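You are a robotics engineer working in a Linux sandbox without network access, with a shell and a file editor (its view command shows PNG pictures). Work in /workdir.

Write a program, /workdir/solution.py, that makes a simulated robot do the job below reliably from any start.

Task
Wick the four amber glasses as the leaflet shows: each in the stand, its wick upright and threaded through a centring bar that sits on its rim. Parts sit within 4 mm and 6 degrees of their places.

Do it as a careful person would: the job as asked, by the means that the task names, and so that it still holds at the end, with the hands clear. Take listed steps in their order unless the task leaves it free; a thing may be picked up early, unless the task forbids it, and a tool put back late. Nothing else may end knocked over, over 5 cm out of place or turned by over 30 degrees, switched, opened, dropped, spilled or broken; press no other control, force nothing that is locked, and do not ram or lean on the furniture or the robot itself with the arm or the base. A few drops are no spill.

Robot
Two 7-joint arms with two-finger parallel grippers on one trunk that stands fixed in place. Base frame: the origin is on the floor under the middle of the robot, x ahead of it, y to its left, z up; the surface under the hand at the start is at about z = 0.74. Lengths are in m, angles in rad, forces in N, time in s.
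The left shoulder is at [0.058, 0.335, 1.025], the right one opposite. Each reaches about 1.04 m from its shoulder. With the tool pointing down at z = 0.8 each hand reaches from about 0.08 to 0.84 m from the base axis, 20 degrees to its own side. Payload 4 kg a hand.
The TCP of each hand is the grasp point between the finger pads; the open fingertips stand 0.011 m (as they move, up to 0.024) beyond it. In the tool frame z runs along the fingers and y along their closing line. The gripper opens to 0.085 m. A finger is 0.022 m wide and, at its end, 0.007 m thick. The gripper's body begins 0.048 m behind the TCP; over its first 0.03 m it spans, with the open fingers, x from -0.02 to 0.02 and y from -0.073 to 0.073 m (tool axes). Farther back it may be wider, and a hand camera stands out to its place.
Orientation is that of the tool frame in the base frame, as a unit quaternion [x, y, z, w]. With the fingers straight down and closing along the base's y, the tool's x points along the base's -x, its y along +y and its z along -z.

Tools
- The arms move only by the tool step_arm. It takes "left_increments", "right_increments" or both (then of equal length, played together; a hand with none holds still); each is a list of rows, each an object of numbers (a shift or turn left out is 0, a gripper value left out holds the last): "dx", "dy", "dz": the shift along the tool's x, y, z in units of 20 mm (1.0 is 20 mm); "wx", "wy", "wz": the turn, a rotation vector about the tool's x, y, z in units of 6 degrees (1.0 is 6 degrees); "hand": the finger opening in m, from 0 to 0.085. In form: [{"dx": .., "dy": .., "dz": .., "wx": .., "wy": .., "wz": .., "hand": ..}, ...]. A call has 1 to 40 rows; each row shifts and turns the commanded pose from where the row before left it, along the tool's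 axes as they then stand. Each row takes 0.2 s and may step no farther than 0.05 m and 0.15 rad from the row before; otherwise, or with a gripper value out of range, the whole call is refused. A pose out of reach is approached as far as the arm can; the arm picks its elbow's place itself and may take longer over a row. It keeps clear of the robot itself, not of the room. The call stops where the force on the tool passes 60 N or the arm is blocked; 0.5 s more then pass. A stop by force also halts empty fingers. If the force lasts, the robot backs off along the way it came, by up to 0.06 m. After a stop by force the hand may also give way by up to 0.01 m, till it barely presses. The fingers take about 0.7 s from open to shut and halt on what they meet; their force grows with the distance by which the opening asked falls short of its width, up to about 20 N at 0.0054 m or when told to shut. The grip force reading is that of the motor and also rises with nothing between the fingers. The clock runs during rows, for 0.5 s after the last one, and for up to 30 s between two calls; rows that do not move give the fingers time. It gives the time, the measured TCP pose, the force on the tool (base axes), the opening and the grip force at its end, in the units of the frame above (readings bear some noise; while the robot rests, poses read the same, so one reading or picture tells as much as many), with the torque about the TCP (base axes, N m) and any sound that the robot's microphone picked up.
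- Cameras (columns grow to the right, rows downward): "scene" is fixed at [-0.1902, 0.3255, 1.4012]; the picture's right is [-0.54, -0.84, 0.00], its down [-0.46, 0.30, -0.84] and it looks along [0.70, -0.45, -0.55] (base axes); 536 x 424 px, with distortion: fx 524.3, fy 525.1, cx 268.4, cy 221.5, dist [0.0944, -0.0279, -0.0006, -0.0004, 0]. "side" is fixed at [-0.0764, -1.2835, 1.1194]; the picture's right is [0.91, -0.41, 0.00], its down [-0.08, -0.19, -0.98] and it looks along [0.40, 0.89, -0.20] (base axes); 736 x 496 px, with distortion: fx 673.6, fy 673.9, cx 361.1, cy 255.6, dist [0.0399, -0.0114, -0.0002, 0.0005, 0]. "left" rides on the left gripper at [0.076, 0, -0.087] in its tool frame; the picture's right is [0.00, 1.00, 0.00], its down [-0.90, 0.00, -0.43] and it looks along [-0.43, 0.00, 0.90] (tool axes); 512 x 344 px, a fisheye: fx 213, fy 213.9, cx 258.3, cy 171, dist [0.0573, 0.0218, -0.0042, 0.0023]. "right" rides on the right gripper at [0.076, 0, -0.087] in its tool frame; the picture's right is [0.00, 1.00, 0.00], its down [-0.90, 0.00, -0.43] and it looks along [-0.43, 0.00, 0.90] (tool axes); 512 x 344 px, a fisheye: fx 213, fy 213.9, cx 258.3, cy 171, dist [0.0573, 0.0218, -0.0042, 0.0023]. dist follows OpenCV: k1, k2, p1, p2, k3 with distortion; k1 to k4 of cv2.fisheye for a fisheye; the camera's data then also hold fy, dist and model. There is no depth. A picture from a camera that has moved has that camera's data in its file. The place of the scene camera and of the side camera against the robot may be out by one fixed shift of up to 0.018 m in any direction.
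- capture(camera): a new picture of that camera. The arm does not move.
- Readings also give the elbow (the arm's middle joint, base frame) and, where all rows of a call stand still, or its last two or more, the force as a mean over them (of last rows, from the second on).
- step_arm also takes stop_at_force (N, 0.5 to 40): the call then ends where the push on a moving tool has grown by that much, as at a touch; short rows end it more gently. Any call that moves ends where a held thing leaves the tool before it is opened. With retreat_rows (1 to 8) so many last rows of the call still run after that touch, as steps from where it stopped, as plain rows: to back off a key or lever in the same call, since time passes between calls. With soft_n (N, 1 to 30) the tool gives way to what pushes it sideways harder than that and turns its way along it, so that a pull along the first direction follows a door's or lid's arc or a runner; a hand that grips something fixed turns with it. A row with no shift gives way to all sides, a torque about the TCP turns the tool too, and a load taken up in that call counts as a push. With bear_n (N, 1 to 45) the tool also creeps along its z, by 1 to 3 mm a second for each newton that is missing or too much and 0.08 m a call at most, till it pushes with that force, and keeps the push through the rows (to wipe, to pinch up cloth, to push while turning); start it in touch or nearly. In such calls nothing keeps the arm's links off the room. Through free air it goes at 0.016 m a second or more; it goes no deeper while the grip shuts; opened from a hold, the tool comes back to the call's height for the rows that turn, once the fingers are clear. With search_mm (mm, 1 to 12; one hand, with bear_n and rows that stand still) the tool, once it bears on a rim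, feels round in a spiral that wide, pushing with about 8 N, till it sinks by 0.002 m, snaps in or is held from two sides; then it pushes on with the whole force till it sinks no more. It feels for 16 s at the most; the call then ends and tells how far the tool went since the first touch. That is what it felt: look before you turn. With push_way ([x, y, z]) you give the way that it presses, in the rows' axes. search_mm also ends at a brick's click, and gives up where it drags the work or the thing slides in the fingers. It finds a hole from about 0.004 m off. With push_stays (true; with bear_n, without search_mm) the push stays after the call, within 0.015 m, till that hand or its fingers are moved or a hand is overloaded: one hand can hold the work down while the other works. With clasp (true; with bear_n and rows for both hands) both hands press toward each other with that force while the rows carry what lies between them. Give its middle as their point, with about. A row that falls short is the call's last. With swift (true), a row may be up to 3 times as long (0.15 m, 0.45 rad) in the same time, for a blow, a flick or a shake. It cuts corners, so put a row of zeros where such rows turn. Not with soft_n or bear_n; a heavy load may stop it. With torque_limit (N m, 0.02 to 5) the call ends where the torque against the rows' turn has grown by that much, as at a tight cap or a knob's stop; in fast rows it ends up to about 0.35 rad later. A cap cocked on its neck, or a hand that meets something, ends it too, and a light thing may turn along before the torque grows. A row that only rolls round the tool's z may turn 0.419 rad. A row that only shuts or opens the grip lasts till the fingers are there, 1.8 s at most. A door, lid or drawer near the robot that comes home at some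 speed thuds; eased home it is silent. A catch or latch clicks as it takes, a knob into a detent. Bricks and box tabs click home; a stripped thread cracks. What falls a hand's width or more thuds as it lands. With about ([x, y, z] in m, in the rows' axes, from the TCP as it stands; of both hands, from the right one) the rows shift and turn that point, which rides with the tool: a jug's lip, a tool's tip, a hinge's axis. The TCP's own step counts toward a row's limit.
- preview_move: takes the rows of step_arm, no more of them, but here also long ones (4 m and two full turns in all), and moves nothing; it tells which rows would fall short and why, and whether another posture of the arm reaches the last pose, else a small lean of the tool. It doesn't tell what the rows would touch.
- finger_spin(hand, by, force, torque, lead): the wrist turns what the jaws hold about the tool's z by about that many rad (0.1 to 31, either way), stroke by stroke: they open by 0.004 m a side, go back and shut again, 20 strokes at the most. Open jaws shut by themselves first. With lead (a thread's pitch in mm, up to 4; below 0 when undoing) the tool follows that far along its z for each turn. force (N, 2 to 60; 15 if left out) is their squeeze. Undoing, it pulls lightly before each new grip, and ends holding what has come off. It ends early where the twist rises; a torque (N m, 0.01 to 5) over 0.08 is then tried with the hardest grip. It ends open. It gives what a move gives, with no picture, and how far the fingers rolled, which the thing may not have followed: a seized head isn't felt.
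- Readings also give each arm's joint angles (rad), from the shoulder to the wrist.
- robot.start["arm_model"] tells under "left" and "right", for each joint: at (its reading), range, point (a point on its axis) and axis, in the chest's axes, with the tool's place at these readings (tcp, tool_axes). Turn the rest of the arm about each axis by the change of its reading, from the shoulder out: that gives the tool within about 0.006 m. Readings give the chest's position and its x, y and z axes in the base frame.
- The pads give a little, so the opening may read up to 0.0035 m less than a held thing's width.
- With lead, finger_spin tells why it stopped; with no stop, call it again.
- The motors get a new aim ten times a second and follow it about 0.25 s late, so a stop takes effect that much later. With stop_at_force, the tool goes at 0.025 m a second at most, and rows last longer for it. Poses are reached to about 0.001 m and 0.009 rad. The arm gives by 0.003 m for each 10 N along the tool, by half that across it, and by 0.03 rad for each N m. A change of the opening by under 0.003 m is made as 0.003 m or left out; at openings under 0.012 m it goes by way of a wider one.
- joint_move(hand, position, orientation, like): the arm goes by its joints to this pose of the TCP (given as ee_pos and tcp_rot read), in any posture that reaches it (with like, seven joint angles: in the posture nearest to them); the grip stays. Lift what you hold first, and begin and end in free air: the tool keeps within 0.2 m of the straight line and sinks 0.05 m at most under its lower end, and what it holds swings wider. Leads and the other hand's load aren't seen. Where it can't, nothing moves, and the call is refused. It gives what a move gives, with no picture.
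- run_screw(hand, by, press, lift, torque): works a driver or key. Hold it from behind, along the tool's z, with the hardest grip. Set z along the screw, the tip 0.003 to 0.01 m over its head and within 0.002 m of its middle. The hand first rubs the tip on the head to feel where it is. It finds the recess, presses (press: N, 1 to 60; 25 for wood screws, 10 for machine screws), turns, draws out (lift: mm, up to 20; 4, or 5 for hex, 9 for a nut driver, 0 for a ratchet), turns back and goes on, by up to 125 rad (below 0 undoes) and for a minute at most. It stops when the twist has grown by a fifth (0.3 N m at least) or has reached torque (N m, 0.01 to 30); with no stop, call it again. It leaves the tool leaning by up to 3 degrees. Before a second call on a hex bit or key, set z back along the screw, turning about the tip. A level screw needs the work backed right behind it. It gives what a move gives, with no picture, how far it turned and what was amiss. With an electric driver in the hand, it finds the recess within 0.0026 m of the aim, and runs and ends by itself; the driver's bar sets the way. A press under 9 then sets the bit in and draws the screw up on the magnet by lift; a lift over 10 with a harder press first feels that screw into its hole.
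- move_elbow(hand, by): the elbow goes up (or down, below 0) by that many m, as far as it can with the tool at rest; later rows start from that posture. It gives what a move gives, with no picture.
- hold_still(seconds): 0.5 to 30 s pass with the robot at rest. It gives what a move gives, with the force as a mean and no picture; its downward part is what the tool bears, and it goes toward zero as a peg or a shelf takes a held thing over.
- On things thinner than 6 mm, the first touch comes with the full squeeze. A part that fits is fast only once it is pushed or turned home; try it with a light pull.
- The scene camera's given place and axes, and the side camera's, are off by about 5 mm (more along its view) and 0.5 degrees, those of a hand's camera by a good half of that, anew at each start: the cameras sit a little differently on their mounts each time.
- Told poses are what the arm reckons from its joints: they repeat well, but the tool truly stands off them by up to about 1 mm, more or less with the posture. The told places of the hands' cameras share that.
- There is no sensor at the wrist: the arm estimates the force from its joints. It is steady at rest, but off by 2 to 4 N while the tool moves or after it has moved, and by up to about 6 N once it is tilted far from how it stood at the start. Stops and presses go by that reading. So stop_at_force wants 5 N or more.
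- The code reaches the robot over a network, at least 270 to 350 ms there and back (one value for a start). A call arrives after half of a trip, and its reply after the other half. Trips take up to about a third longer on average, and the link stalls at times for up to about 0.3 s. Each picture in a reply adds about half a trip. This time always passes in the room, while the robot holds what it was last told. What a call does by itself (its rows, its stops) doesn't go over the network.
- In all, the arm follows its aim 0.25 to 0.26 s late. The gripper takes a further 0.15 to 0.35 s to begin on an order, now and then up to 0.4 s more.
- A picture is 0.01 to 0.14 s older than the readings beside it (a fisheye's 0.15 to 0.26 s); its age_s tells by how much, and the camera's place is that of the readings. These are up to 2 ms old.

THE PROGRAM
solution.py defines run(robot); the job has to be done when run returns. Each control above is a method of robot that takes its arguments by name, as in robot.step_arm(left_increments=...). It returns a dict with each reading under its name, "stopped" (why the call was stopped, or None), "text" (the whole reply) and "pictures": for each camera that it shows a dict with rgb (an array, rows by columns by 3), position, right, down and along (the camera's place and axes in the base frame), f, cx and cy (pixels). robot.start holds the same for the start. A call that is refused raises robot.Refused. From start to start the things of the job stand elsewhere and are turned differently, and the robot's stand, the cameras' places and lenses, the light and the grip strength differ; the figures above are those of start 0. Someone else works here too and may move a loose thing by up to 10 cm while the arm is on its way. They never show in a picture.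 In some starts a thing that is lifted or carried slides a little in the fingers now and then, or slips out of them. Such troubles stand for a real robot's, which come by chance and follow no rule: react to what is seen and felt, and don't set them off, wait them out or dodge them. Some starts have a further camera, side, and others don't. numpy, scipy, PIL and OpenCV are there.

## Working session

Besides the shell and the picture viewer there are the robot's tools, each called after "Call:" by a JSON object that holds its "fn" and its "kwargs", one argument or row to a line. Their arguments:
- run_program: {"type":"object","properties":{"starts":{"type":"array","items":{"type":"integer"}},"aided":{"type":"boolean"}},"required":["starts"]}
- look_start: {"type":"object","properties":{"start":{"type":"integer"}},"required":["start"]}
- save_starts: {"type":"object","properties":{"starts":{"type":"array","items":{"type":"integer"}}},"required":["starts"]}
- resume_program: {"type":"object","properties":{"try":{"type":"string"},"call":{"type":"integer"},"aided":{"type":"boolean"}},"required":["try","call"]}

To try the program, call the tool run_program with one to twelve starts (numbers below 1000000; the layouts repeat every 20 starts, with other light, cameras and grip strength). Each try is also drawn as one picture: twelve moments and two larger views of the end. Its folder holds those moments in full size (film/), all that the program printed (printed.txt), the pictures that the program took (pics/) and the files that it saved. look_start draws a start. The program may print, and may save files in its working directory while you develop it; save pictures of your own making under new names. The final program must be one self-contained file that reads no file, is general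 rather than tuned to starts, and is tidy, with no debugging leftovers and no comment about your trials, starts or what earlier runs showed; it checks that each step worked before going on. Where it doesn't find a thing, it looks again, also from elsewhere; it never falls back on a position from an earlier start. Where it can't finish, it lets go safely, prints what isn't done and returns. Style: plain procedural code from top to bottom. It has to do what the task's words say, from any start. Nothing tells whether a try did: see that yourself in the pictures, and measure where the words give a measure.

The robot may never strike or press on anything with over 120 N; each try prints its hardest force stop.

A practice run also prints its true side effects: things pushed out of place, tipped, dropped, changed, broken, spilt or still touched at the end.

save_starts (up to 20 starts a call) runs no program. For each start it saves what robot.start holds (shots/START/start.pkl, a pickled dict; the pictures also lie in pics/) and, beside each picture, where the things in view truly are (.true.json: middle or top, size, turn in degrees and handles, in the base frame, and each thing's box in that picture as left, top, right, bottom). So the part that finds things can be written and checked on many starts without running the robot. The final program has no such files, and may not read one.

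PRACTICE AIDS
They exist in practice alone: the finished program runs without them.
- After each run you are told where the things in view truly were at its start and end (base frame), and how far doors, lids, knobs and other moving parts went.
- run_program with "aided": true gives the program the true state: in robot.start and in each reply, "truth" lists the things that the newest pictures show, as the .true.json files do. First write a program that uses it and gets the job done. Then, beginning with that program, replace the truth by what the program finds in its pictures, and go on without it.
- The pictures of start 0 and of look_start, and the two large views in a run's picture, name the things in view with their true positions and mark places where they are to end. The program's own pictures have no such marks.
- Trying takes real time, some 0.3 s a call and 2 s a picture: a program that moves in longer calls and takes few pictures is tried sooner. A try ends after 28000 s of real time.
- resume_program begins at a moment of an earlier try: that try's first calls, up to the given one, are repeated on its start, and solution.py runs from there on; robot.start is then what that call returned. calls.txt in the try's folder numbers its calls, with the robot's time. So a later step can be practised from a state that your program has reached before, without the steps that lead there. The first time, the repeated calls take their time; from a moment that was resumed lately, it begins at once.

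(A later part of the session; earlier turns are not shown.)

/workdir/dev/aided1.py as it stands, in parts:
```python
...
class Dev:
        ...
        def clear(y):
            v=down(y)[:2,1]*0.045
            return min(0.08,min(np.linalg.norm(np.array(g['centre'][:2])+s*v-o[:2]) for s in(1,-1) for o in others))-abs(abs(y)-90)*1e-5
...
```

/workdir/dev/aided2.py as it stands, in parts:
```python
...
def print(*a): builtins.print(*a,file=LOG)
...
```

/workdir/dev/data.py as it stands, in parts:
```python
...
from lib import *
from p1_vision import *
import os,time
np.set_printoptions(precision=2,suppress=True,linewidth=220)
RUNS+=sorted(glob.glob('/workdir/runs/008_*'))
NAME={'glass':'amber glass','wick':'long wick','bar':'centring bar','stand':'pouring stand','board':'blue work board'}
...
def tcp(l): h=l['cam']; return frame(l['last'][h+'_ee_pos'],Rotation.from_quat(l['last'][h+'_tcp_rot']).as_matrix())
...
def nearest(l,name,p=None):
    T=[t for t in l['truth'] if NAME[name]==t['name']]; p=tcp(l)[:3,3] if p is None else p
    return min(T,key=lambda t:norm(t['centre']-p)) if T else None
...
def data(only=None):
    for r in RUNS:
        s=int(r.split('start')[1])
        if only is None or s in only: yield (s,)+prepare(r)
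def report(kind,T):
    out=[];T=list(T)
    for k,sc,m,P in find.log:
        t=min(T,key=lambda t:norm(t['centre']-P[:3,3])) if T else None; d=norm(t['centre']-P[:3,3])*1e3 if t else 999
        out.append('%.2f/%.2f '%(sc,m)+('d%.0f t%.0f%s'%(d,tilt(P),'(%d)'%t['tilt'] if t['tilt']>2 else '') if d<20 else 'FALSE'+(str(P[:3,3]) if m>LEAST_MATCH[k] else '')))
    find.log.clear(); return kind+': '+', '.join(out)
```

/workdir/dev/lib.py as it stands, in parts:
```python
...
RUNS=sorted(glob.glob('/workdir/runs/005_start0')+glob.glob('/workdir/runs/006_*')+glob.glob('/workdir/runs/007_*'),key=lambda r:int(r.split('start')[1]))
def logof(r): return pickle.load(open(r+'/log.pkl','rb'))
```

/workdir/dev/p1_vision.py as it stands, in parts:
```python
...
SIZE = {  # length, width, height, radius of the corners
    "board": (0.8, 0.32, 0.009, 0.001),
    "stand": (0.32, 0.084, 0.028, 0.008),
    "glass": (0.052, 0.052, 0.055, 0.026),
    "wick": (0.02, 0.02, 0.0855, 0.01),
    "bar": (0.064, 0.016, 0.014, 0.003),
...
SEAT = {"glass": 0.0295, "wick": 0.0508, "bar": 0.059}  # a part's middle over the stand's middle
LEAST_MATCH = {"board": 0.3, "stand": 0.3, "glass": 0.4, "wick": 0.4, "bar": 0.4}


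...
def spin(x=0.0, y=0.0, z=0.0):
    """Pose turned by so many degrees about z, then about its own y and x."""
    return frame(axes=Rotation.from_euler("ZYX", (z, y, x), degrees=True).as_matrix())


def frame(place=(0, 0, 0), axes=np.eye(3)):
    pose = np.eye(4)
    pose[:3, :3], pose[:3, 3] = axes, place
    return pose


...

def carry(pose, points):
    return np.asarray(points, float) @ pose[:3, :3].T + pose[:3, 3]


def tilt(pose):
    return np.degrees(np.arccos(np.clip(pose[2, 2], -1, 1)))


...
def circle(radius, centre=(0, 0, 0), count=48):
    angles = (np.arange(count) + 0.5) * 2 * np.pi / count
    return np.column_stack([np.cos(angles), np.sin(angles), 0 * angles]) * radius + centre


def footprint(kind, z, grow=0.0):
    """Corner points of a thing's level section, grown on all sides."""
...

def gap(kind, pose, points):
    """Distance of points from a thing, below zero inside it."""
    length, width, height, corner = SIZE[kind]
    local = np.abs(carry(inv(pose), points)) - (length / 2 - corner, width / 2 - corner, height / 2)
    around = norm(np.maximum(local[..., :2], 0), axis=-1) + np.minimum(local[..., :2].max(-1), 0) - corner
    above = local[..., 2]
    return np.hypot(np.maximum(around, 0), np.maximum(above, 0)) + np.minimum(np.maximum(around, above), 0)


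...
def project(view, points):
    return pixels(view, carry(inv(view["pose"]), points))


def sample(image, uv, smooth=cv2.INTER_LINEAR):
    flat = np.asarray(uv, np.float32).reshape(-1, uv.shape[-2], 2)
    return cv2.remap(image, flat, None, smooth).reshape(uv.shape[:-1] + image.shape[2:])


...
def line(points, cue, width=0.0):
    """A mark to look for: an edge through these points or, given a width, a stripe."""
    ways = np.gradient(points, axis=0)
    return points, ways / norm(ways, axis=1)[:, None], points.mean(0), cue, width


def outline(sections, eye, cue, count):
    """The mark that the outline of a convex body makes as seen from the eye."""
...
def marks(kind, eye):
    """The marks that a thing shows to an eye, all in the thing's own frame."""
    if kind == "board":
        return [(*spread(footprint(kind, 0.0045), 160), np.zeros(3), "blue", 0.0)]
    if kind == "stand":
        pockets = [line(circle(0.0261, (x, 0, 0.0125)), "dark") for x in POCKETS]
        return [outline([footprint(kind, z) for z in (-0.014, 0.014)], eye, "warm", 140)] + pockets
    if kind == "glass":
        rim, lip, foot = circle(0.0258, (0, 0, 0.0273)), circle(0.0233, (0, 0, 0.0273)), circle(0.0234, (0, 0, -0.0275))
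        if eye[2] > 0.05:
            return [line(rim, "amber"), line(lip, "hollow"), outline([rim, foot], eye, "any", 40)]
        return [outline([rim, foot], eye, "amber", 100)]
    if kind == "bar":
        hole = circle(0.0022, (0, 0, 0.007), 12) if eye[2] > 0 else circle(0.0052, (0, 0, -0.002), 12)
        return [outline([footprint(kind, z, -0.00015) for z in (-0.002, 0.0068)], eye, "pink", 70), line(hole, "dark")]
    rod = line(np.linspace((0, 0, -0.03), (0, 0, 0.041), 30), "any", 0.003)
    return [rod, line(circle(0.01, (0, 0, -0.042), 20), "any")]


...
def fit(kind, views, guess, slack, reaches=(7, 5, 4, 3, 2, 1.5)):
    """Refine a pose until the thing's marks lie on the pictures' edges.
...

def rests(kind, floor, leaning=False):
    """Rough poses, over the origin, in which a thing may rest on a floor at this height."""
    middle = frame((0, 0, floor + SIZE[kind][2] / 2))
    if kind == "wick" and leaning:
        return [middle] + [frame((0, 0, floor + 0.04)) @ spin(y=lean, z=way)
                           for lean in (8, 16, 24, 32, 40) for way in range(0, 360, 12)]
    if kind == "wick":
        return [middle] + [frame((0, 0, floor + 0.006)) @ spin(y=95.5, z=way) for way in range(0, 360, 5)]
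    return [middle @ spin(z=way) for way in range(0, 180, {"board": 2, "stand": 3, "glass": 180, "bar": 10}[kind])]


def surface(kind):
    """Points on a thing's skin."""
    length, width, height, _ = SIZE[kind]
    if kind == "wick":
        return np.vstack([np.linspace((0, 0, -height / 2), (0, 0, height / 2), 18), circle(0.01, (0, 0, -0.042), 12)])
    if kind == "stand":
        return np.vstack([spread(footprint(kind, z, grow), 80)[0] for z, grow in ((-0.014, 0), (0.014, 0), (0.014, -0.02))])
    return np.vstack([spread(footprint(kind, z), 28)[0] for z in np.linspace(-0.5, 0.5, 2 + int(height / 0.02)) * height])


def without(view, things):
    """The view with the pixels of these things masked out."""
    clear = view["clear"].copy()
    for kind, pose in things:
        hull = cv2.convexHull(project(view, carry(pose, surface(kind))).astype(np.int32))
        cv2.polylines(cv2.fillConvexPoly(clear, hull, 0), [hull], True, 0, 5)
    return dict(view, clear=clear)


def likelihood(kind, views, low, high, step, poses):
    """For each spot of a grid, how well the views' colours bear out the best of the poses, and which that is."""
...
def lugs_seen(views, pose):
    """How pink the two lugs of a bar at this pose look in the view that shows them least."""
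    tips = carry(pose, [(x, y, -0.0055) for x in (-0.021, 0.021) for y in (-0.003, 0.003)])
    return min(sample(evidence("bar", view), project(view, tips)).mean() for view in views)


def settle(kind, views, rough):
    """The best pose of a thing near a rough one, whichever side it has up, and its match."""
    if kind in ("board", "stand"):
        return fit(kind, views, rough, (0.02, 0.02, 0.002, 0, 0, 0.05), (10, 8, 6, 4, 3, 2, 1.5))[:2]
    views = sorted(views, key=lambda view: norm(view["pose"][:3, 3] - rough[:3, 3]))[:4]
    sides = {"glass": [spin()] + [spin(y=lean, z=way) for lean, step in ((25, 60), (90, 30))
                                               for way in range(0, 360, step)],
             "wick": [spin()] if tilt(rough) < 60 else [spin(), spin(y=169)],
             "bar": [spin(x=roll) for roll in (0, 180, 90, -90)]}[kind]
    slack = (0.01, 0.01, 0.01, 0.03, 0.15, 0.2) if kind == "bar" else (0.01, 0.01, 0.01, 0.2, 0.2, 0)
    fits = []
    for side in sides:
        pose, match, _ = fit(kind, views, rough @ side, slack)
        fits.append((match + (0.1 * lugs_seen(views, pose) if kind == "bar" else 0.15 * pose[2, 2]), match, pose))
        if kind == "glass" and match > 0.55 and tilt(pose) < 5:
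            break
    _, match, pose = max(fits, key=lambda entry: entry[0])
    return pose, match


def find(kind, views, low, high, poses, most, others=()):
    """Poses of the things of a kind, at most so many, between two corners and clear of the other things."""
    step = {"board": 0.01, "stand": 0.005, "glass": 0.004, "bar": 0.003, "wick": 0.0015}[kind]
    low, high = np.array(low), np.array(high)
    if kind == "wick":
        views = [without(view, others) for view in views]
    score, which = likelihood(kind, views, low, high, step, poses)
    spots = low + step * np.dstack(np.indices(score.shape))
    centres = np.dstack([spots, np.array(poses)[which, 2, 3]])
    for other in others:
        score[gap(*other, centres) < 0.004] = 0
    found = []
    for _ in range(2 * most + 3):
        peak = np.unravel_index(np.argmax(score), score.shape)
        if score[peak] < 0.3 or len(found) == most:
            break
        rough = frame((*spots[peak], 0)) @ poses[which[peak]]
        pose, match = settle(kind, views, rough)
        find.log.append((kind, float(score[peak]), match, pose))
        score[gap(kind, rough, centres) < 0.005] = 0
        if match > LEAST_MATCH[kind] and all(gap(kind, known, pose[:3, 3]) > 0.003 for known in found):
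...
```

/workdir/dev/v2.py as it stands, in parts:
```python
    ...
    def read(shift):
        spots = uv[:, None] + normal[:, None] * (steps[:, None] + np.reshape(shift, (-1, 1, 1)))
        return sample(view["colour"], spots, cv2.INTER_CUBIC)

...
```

```bash
cd /workdir/dev; cat > t_show.py <<'E'
from data import *
for r in RUNS[:6]:
    L=logof(r)
    for h in('right','left'):
        D=[]
        for l in L:
            if l['cam']==h:
                p=l['pic']; C=frame(p['position'],Rotation.from_matrix(np.column_stack([p[k] for k in('right','down','along')])).as_matrix()); M=inv(tcp(l))@C
                D.append(np.r_[M[:3,3]*1e3,np.degrees(Rotation.from_matrix(M[:3,:3]).as_rotvec())])
        D=np.array(D); m=np.median(D,0); print(r[-10:],h,m,np.abs(D-m).max(0),D.std(0))
print({k:v for k,v in p.items() if k!='rgb'})
E
python t_show.py
```

```text
005_start0 right [ 76.19   0.18 -86.89 -19.95 -19.93  88.34] [0.78 1.23 0.91 0.26 0.27 0.19] [0.28 0.43 0.3  0.09 0.09 0.08]
005_start0 left [ 75.72  -1.08 -87.39 -20.04 -20.    88.37] [1.49 2.58 0.62 0.24 0.18 0.12] [0.45 0.76 0.39 0.12 0.07 0.06]
006_start1 right [ 76.36   0.14 -86.76 -19.98 -19.94  88.41] [0.77 1.41 0.75 0.3  0.25 0.22] [0.28 0.42 0.25 0.09 0.08 0.09]
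006_start1 left [ 75.37   0.12 -87.12 -20.03 -20.01  88.37] [1.16 1.39 0.95 0.19 0.27 0.12] [0.51 0.61 0.38 0.07 0.1  0.06]
006_start4 right [ 76.27  -0.06 -86.72 -19.98 -19.99  88.31] [0.83 1.28 1.31 0.27 0.19 0.21] [0.32 0.38 0.38 0.09 0.08 0.08]
006_start4 left [ 76.96  -0.67 -87.33 -19.99 -19.94  88.29] [1.54 1.29 0.93 0.28 0.08 0.1 ] [0.54 0.52 0.45 0.11 0.05 0.05]
007_start5 right [ 76.41  -0.03 -86.68 -19.93 -19.96  88.35] [1.44 0.91 1.18 0.31 0.27 0.16] [0.4  0.35 0.35 0.09 0.11 0.07]
007_start5 left [ 75.95   0.73 -87.08 -20.02 -19.97  88.32] [1.35 2.15 1.54 0.25 0.26 0.17] [0.58 0.74 0.51 0.11 0.11 0.08]
007_start6 right [ 76.42  -0.21 -86.79 -19.99 -20.02  88.39] [1.06 0.81 0.64 0.27 0.16 0.28] [0.32 0.31 0.29 0.11 0.08 0.1 ]
007_start6 left [ 76.42   0.79 -87.12 -20.01 -19.97  88.34] [1.5  1.12 0.9  0.22 0.18 0.13] [0.65 0.51 0.51 0.12 0.08 0.06]
007_start8 right [ 76.6   -0.11 -86.66 -19.93 -20.06  88.39] [0.97 0.74 0.74 0.3  0.25 0.2 ] [0.35 0.32 0.3  0.13 0.1  0.07]
007_start8 left [ 77.03  -0.16 -87.15 -19.96 -19.9   88.38] [0.91 1.11 1.45 0.23 0.28 0.13] [0.43 0.47 0.47 0.11 0.1  0.06]
{'position': array([ 0.47, -0.21,  0.96]), 'right': array([-1.,  0.,  0.]), 'down': array([0.  , 0.9 , 0.43]), 'along': array([-0.  ,  0.43, -0.9 ]), 'f': 213.0, 'cx': 258.3, 'cy': 171.0, 'fy': 213.9, 'dist': array([ 0.06,  0.02, -0.  ,  0.  ]), 'model': 'fisheye', 'age_s': 0.22}
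```

```bash
cd /workdir/dev; cp p1_vision.py p1_old.py; python - <<'E'
s=open('p1_vision.py').read()
s=s.replace('''LEAST_MATCH = {"board": 0.3, "stand": 0.3, "glass": 0.4, "wick": 0.4, "bar": 0.4}
''','''PARTS = ("glass", "wick", "bar")  # in the leaflet's order
LEAST_MATCH = {"board": 0.3, "stand": 0.3, "glass": 0.35, "wick": 0.35, "bar": 0.35}
SHOULDER = np.array([0.058, -0.335, 1.025])
DOWN = np.diag([-1.0, 1.0, -1.0, 1.0])  # the tool pointing down, its camera on the robot's side
OPEN = 0.085
''')
s=s.replace('''def carry(pose, points):''','''def raised(pose, by):
    return frame((0, 0, by)) @ pose


def carry(pose, points):''')
a=s.index('def surface(kind)'); b=s.index('def without(')
surface=s[a:b]; s=s[:a]+s[b:]
s=s.replace('def gap(kind',surface+'def gap(kind')
s=s.replace('''        hole = circle(0.0022, (0, 0, 0.007), 12) if eye[2] > 0 else circle(0.0052, (0, 0, -0.002), 12)
        return [outline([footprint(kind, z, -0.00015) for z in (-0.002, 0.0068)], eye, "pink", 70), line(hole, "dark")]
    rod = line(np.linspace((0, 0, -0.03), (0, 0, 0.041), 30), "any", 0.003)
    return [rod, line(circle(0.01, (0, 0, -0.042), 20), "any")]
''','''        slab = outline([footprint(kind, z, -0.00015) for z in (-0.002, 0.0068)], eye, "pink", 70)
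        hole = circle(0.0022, (0, 0, 0.007), 20) if eye[2] > 0 else circle(0.0052, (0, 0, -0.002), 20)
        return [slab, line(hole, "dark")] if abs(eye[2]) > 0.3 * norm(eye) else [slab]
    rod = line(np.linspace((0, 0, -0.03), (0, 0, 0.041), 30), "any", 0.003)
    return [rod, line(circle(0.01, (0, 0, -0.042), 24), "any")]
''')
a=s.index('def rests(')
s=s[:a]+'''def rests(kind, floor, leans=()):
    """Rough poses, over the origin, in which a thing may rest on a floor at this height; a wick at these leans."""
    middle = frame((0, 0, floor + SIZE[kind][2] / 2))
    if kind == "wick":
        poses = [spin(y=lean, z=way) for lean in leans for way in np.arange(0, 360, 360 / (1 + 0.75 * lean))]
        return [raised(pose, floor - carry(pose, surface(kind))[:, 2].min()) for pose in poses]
    return [middle @ spin(z=way) for way in range(0, 180, {"board": 2, "stand": 3, "glass": 180, "bar": 10}[kind])]


'''+s[s.index('def without('):]
a=s.index('def settle(')
s=s[:a]+'''def settle(kind, views, rough):
    """The best pose of a thing near a rough one, whichever side it has up, and its match."""
    if kind in ("board", "stand"):
        return fit(kind, views, rough, (0.02, 0.02, 0.002, 0, 0, 0.05), (10, 8, 6, 4, 3, 2, 1.5))[:2]
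    views = sorted(views, key=lambda view: norm(view["pose"][:3, 3] - rough[:3, 3]))[:4]
    sides = {"glass": [spin()] + [spin(y=lean, z=way) for lean, step in ((25, 60), (90, 30))
                                  for way in range(0, 360, step)],
             "wick": [spin()] if tilt(rough) < 60 else [spin(), spin(y=169)],
             "bar": [raised(spin(x=roll) @ frame((0, 0, -0.002)), 0.002) for roll in (0, 180, 55, -55, 90, -90)]}[kind]
    slack = {"glass": (0.01, 0.01, 0.01, 0.2, 0.2, 0), "wick": (0.005, 0.005, 0.002, 0.1, 0.1, 0),
             "bar": (0.01, 0.01, 0.01, 0.03, 0.15, 0.2)}[kind]
    fits = []
    for side in sides:
        pose, match, _ = fit(kind, views, rough @ side, slack)
        fits.append((match + (0.1 * lugs_seen(views, pose) if kind == "bar" else 0.15 * pose[2, 2]), match, pose))
        if kind == "glass" and match > 0.55 and tilt(pose) < 5:
            break
    note("settle", kind, fits)  #DBG
    _, match, pose = max(fits, key=lambda entry: entry[0])
    return pose, match


def find(kind, views, middle, half, poses, most, others=()):
    """Poses of the things of a kind, at most so many, in a rectangle and clear of the other things."""
    step = {"board": 0.01, "stand": 0.005, "glass": 0.004, "bar": 0.003, "wick": 0.0015}[kind]
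    low, high = np.subtract(middle[:2], half), np.add(middle[:2], half)
    if kind == "wick":
        views = [without(view, others) for view in views]
    score, which = likelihood(kind, views, low, high, step, poses)
    spots = low + step * np.dstack(np.indices(score.shape))
    centres = np.dstack([spots, np.array(poses)[which, 2, 3]])
    for other in others:
        score[gap(other["kind"], other["pose"], centres) < 0.004] = 0
    found = []
    for _ in range(2 * most + 3):
        peak = np.unravel_index(np.argmax(score), score.shape)
        if score[peak] < 0.3 or len(found) == most:
            break
        rough = frame((*spots[peak], 0)) @ poses[which[peak]]
        pose, match = settle(kind, views, rough)
        note("find", kind, float(score[peak]), match, pose)  #DBG
        score[gap(kind, rough, centres) < 0.005] = 0
        known = found + [other["pose"] for other in others if other["kind"] == kind]
        if match > LEAST_MATCH[kind] and all(gap(kind, other, pose[:3, 3]) > 0.003 for other in known):
            score[gap(kind, pose, centres) < 0.005] = 0
            found.append(pose)
    return found
'''
s=s.replace('''    for kind, pose in things:
        hull = cv2.convexHull(project(view, carry(pose, surface(kind))).astype(np.int32))
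''','''    for thing in things:
        hull = cv2.convexHull(project(view, carry(thing["pose"], surface(thing["kind"]))).astype(np.int32))
''')
open('p1_vision.py','w').write(s)
s=open('data.py').read()
s=s.replace("from p1_vision import *","from p1_vision import *\nimport p1_vision\nNOTES=[]\np1_vision.note=lambda *a:NOTES.append(a)")
s=s.replace("for k,sc,m,P in find.log:","for _,k,sc,m,P in [n for n in NOTES if n[0]=='find']:").replace("find.log.clear()","NOTES.clear()")
open('data.py','w').write(s)
E
cat > t_close.py <<'E'
from data import *
def show(kind,ls,t):
    V=[l['view'] for l in ls]; NOTES.clear(); t0=time.time()
    P=find(kind,V,t['centre']+np.array([.003,-.002,0]),0.03,rests(kind,.749,(0,96))+rests(kind,.74,(0,96)),1)
    fs=[n for n in NOTES if n[0]=='settle'][0][2] if NOTES else []
    return '%s t%d -> %s [%s]'%(kind,t['tilt'],'%s t%.0f'%(np.round((P[0][:3,3]-t['centre'])*1e3,1),tilt(P[0])) if P else 'NONE',' '.join('%.2f/t%.0f'%(f[0],tilt(f[2])) for f in sorted(fs,key=lambda f:-f[0])[:3]))
for s,L,S in data([int(a) for a in sys.argv[1:]] or None):
    for tag,kind in(('flipped','bar'),('lying centring bar','bar'),('lying long wick','wick'),('lying amber glass','glass'),('tilted','bar'),('tilted','glass'),('bar','bar'),('wick','wick')):
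        ls=[l for l in L if l['tag']==tag and l['cam']=='right']; n=2 if tag in('bar','wick') or (s==18 and tag=='flipped') else 3
        for i in range(0,len(ls)-1,n):
            if n==2 and i>2: break
            aim=carry(tcp(ls[i]),(0,0,0.09)); t=nearest(ls[i],kind,aim)
            if t and norm(t['centre']-aim)<0.06: print(s,tag,show(kind,ls[i:i+2],t))
E
python t_close.py 2 7 10 13 18 19 1 6 9
```

```text
1 bar bar t0 -> [ 1.  -0.5 -1.3] t1 [0.80/t1 0.71/t173 0.67/t55]
1 bar bar t0 -> [-0.1  0.1 -0.1] t0 [0.89/t0 0.76/t175 0.74/t55]
1 wick wick t0 -> [ 0.3 -0.2  0.1] t1 [0.92/t1]
1 wick wick t0 -> [ 0.4 -0.1 -0.5] t1 [0.78/t1]
6 bar bar t0 -> [0.4 0.3 1.4] t2 [0.88/t2 0.83/t172 0.74/t55]
6 bar bar t0 -> [-0.7  0.5 -1.1] t1 [0.91/t1 0.81/t173 0.73/t55]
6 wick wick t0 -> [-0.6  0.3 -0.1] t0 [0.98/t0]
6 wick wick t0 -> [-0.2 -0.1 -0.9] t1 [0.88/t1]
9 bar bar t0 -> [-0.3 -0.4 -0.8] t1 [0.90/t1 0.78/t171 0.70/t54]
9 bar bar t0 -> [-0.5 -0.4 -1.1] t1 [0.93/t1 0.77/t175 0.77/t55]
9 wick wick t0 -> [-0.3  0.   0.4] t0 [0.97/t0]
9 wick wick t0 -> [-0.2 -0.2 -0.3] t1 [0.90/t1]
10 lying centring bar bar t55 -> [-0.9  0.1 -0.5] t55 [0.72/t55 0.53/t179 0.53/t1]
10 lying long wick wick t96 -> [-0.2 -1.8  1.1] t95 [0.64/t95 0.55/t85]
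10 lying amber glass glass t88 -> [-0.2 -0.6  0. ] t89 [0.54/t89 0.49/t99 0.48/t92]
10 tilted bar t15 -> [ 0.1 -0.9 -1.3] t15 [0.93/t15 0.73/t164 0.69/t58]
13 lying centring bar bar t55 -> [-0.1 -0.3 -0.7] t55 [0.82/t55 0.57/t90 0.56/t179]
13 lying long wick wick t96 -> [-0.3  1.4  0.5] t96 [0.72/t96 0.54/t85]
13 lying amber glass glass t88 -> [-0.1 -1.5 -0.2] t86 [0.64/t86 0.50/t100 0.33/t92]
13 tilted bar t12 -> [-0.5 -1.  -1.8] t10 [0.87/t10 0.68/t55 0.67/t171]
18 flipped bar t180 -> [-0.   0.1 -0.9] t179 [0.76/t179 0.68/t2 0.60/t55]
19 flipped bar t180 -> [-0.3  0.3  0.8] t178 [0.84/t178 0.68/t4 0.66/t55]
2 lying centring bar bar t55 -> [0.1 0.3 0.5] t55 [0.83/t55 0.60/t1 0.59/t179]
2 lying long wick wick t96 -> [-0.4  0.2  1. ] t94 [0.73/t94 0.56/t86]
2 lying amber glass glass t88 -> [ 0.  -1.1 -0.3] t86 [0.71/t86 0.71/t86 0.39/t96]
2 tilted bar t15 -> [-0.1  0.4  0.6] t16 [0.91/t16 0.74/t164 0.63/t56]
7 lying centring bar bar t55 -> [0.8 0.6 0.8] t55 [0.78/t55 0.57/t1 0.57/t91]
7 lying long wick wick t96 -> [ 0.4  1.  -0.6] t95 [0.76/t95 0.55/t86]
```

```bash
cd /workdir/dev; cat > t_show.py <<'E'
from data import *
def rough(view,pose):
    spots=np.array([[(s*x,y,0.007) for x in np.arange(0.004,0.027,0.0015)] for s in(-1,1) for y in(-0.003,0,0.003)])
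    light=sample(view['colour'],project(view,carry(pose,spots))).sum(-1)
    return np.abs(np.diff(light,2)).mean()/light.mean()
for s,L,S in data([18,19,1,6,9,13,12,5]):
    out=[]
    for tag in('flipped','bar','tilted'):
        ls=[l for l in L if l['tag']==tag and l['cam']=='right']
        for l in ls[:6]:
            aim=carry(tcp(l),(0,0,0.09)); t=nearest(l,'bar',aim)
            if t and norm(t['centre']-aim)<0.07:
                P=frame(t['centre']-np.array([0,0,0.005*(t['tilt']>90)]))@spin(z=t['yaw']); P=fit('bar',[l['view']],P,(.003,.003,.001,.02,.1,.1))[0]
                out.append('%s %.3f'%(tag[:3],rough(l['view'],P)))
    print(s,out)
E
python t_show.py
```

```text
1 ['bar 0.004', 'bar 0.008', 'bar 0.006', 'bar 0.008', 'bar 0.004', 'bar 0.008']
5 ['bar 0.005', 'bar 0.005', 'bar 0.004', 'bar 0.006', 'bar 0.004', 'bar 0.005']
6 ['bar 0.004', 'bar 0.006', 'bar 0.005', 'bar 0.008', 'bar 0.005', 'bar 0.007']
9 ['bar 0.008', 'bar 0.014', 'bar 0.008', 'bar 0.011', 'bar 0.009', 'bar 0.014']
12 ['bar 0.006', 'bar 0.014', 'bar 0.005', 'bar 0.009', 'bar 0.006', 'bar 0.008']
13 ['til 0.014', 'til 0.013', 'til 0.014']
18 ['fli 0.095', 'fli 0.074']
19 ['fli 0.062', 'fli 0.094', 'fli 0.053']
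```

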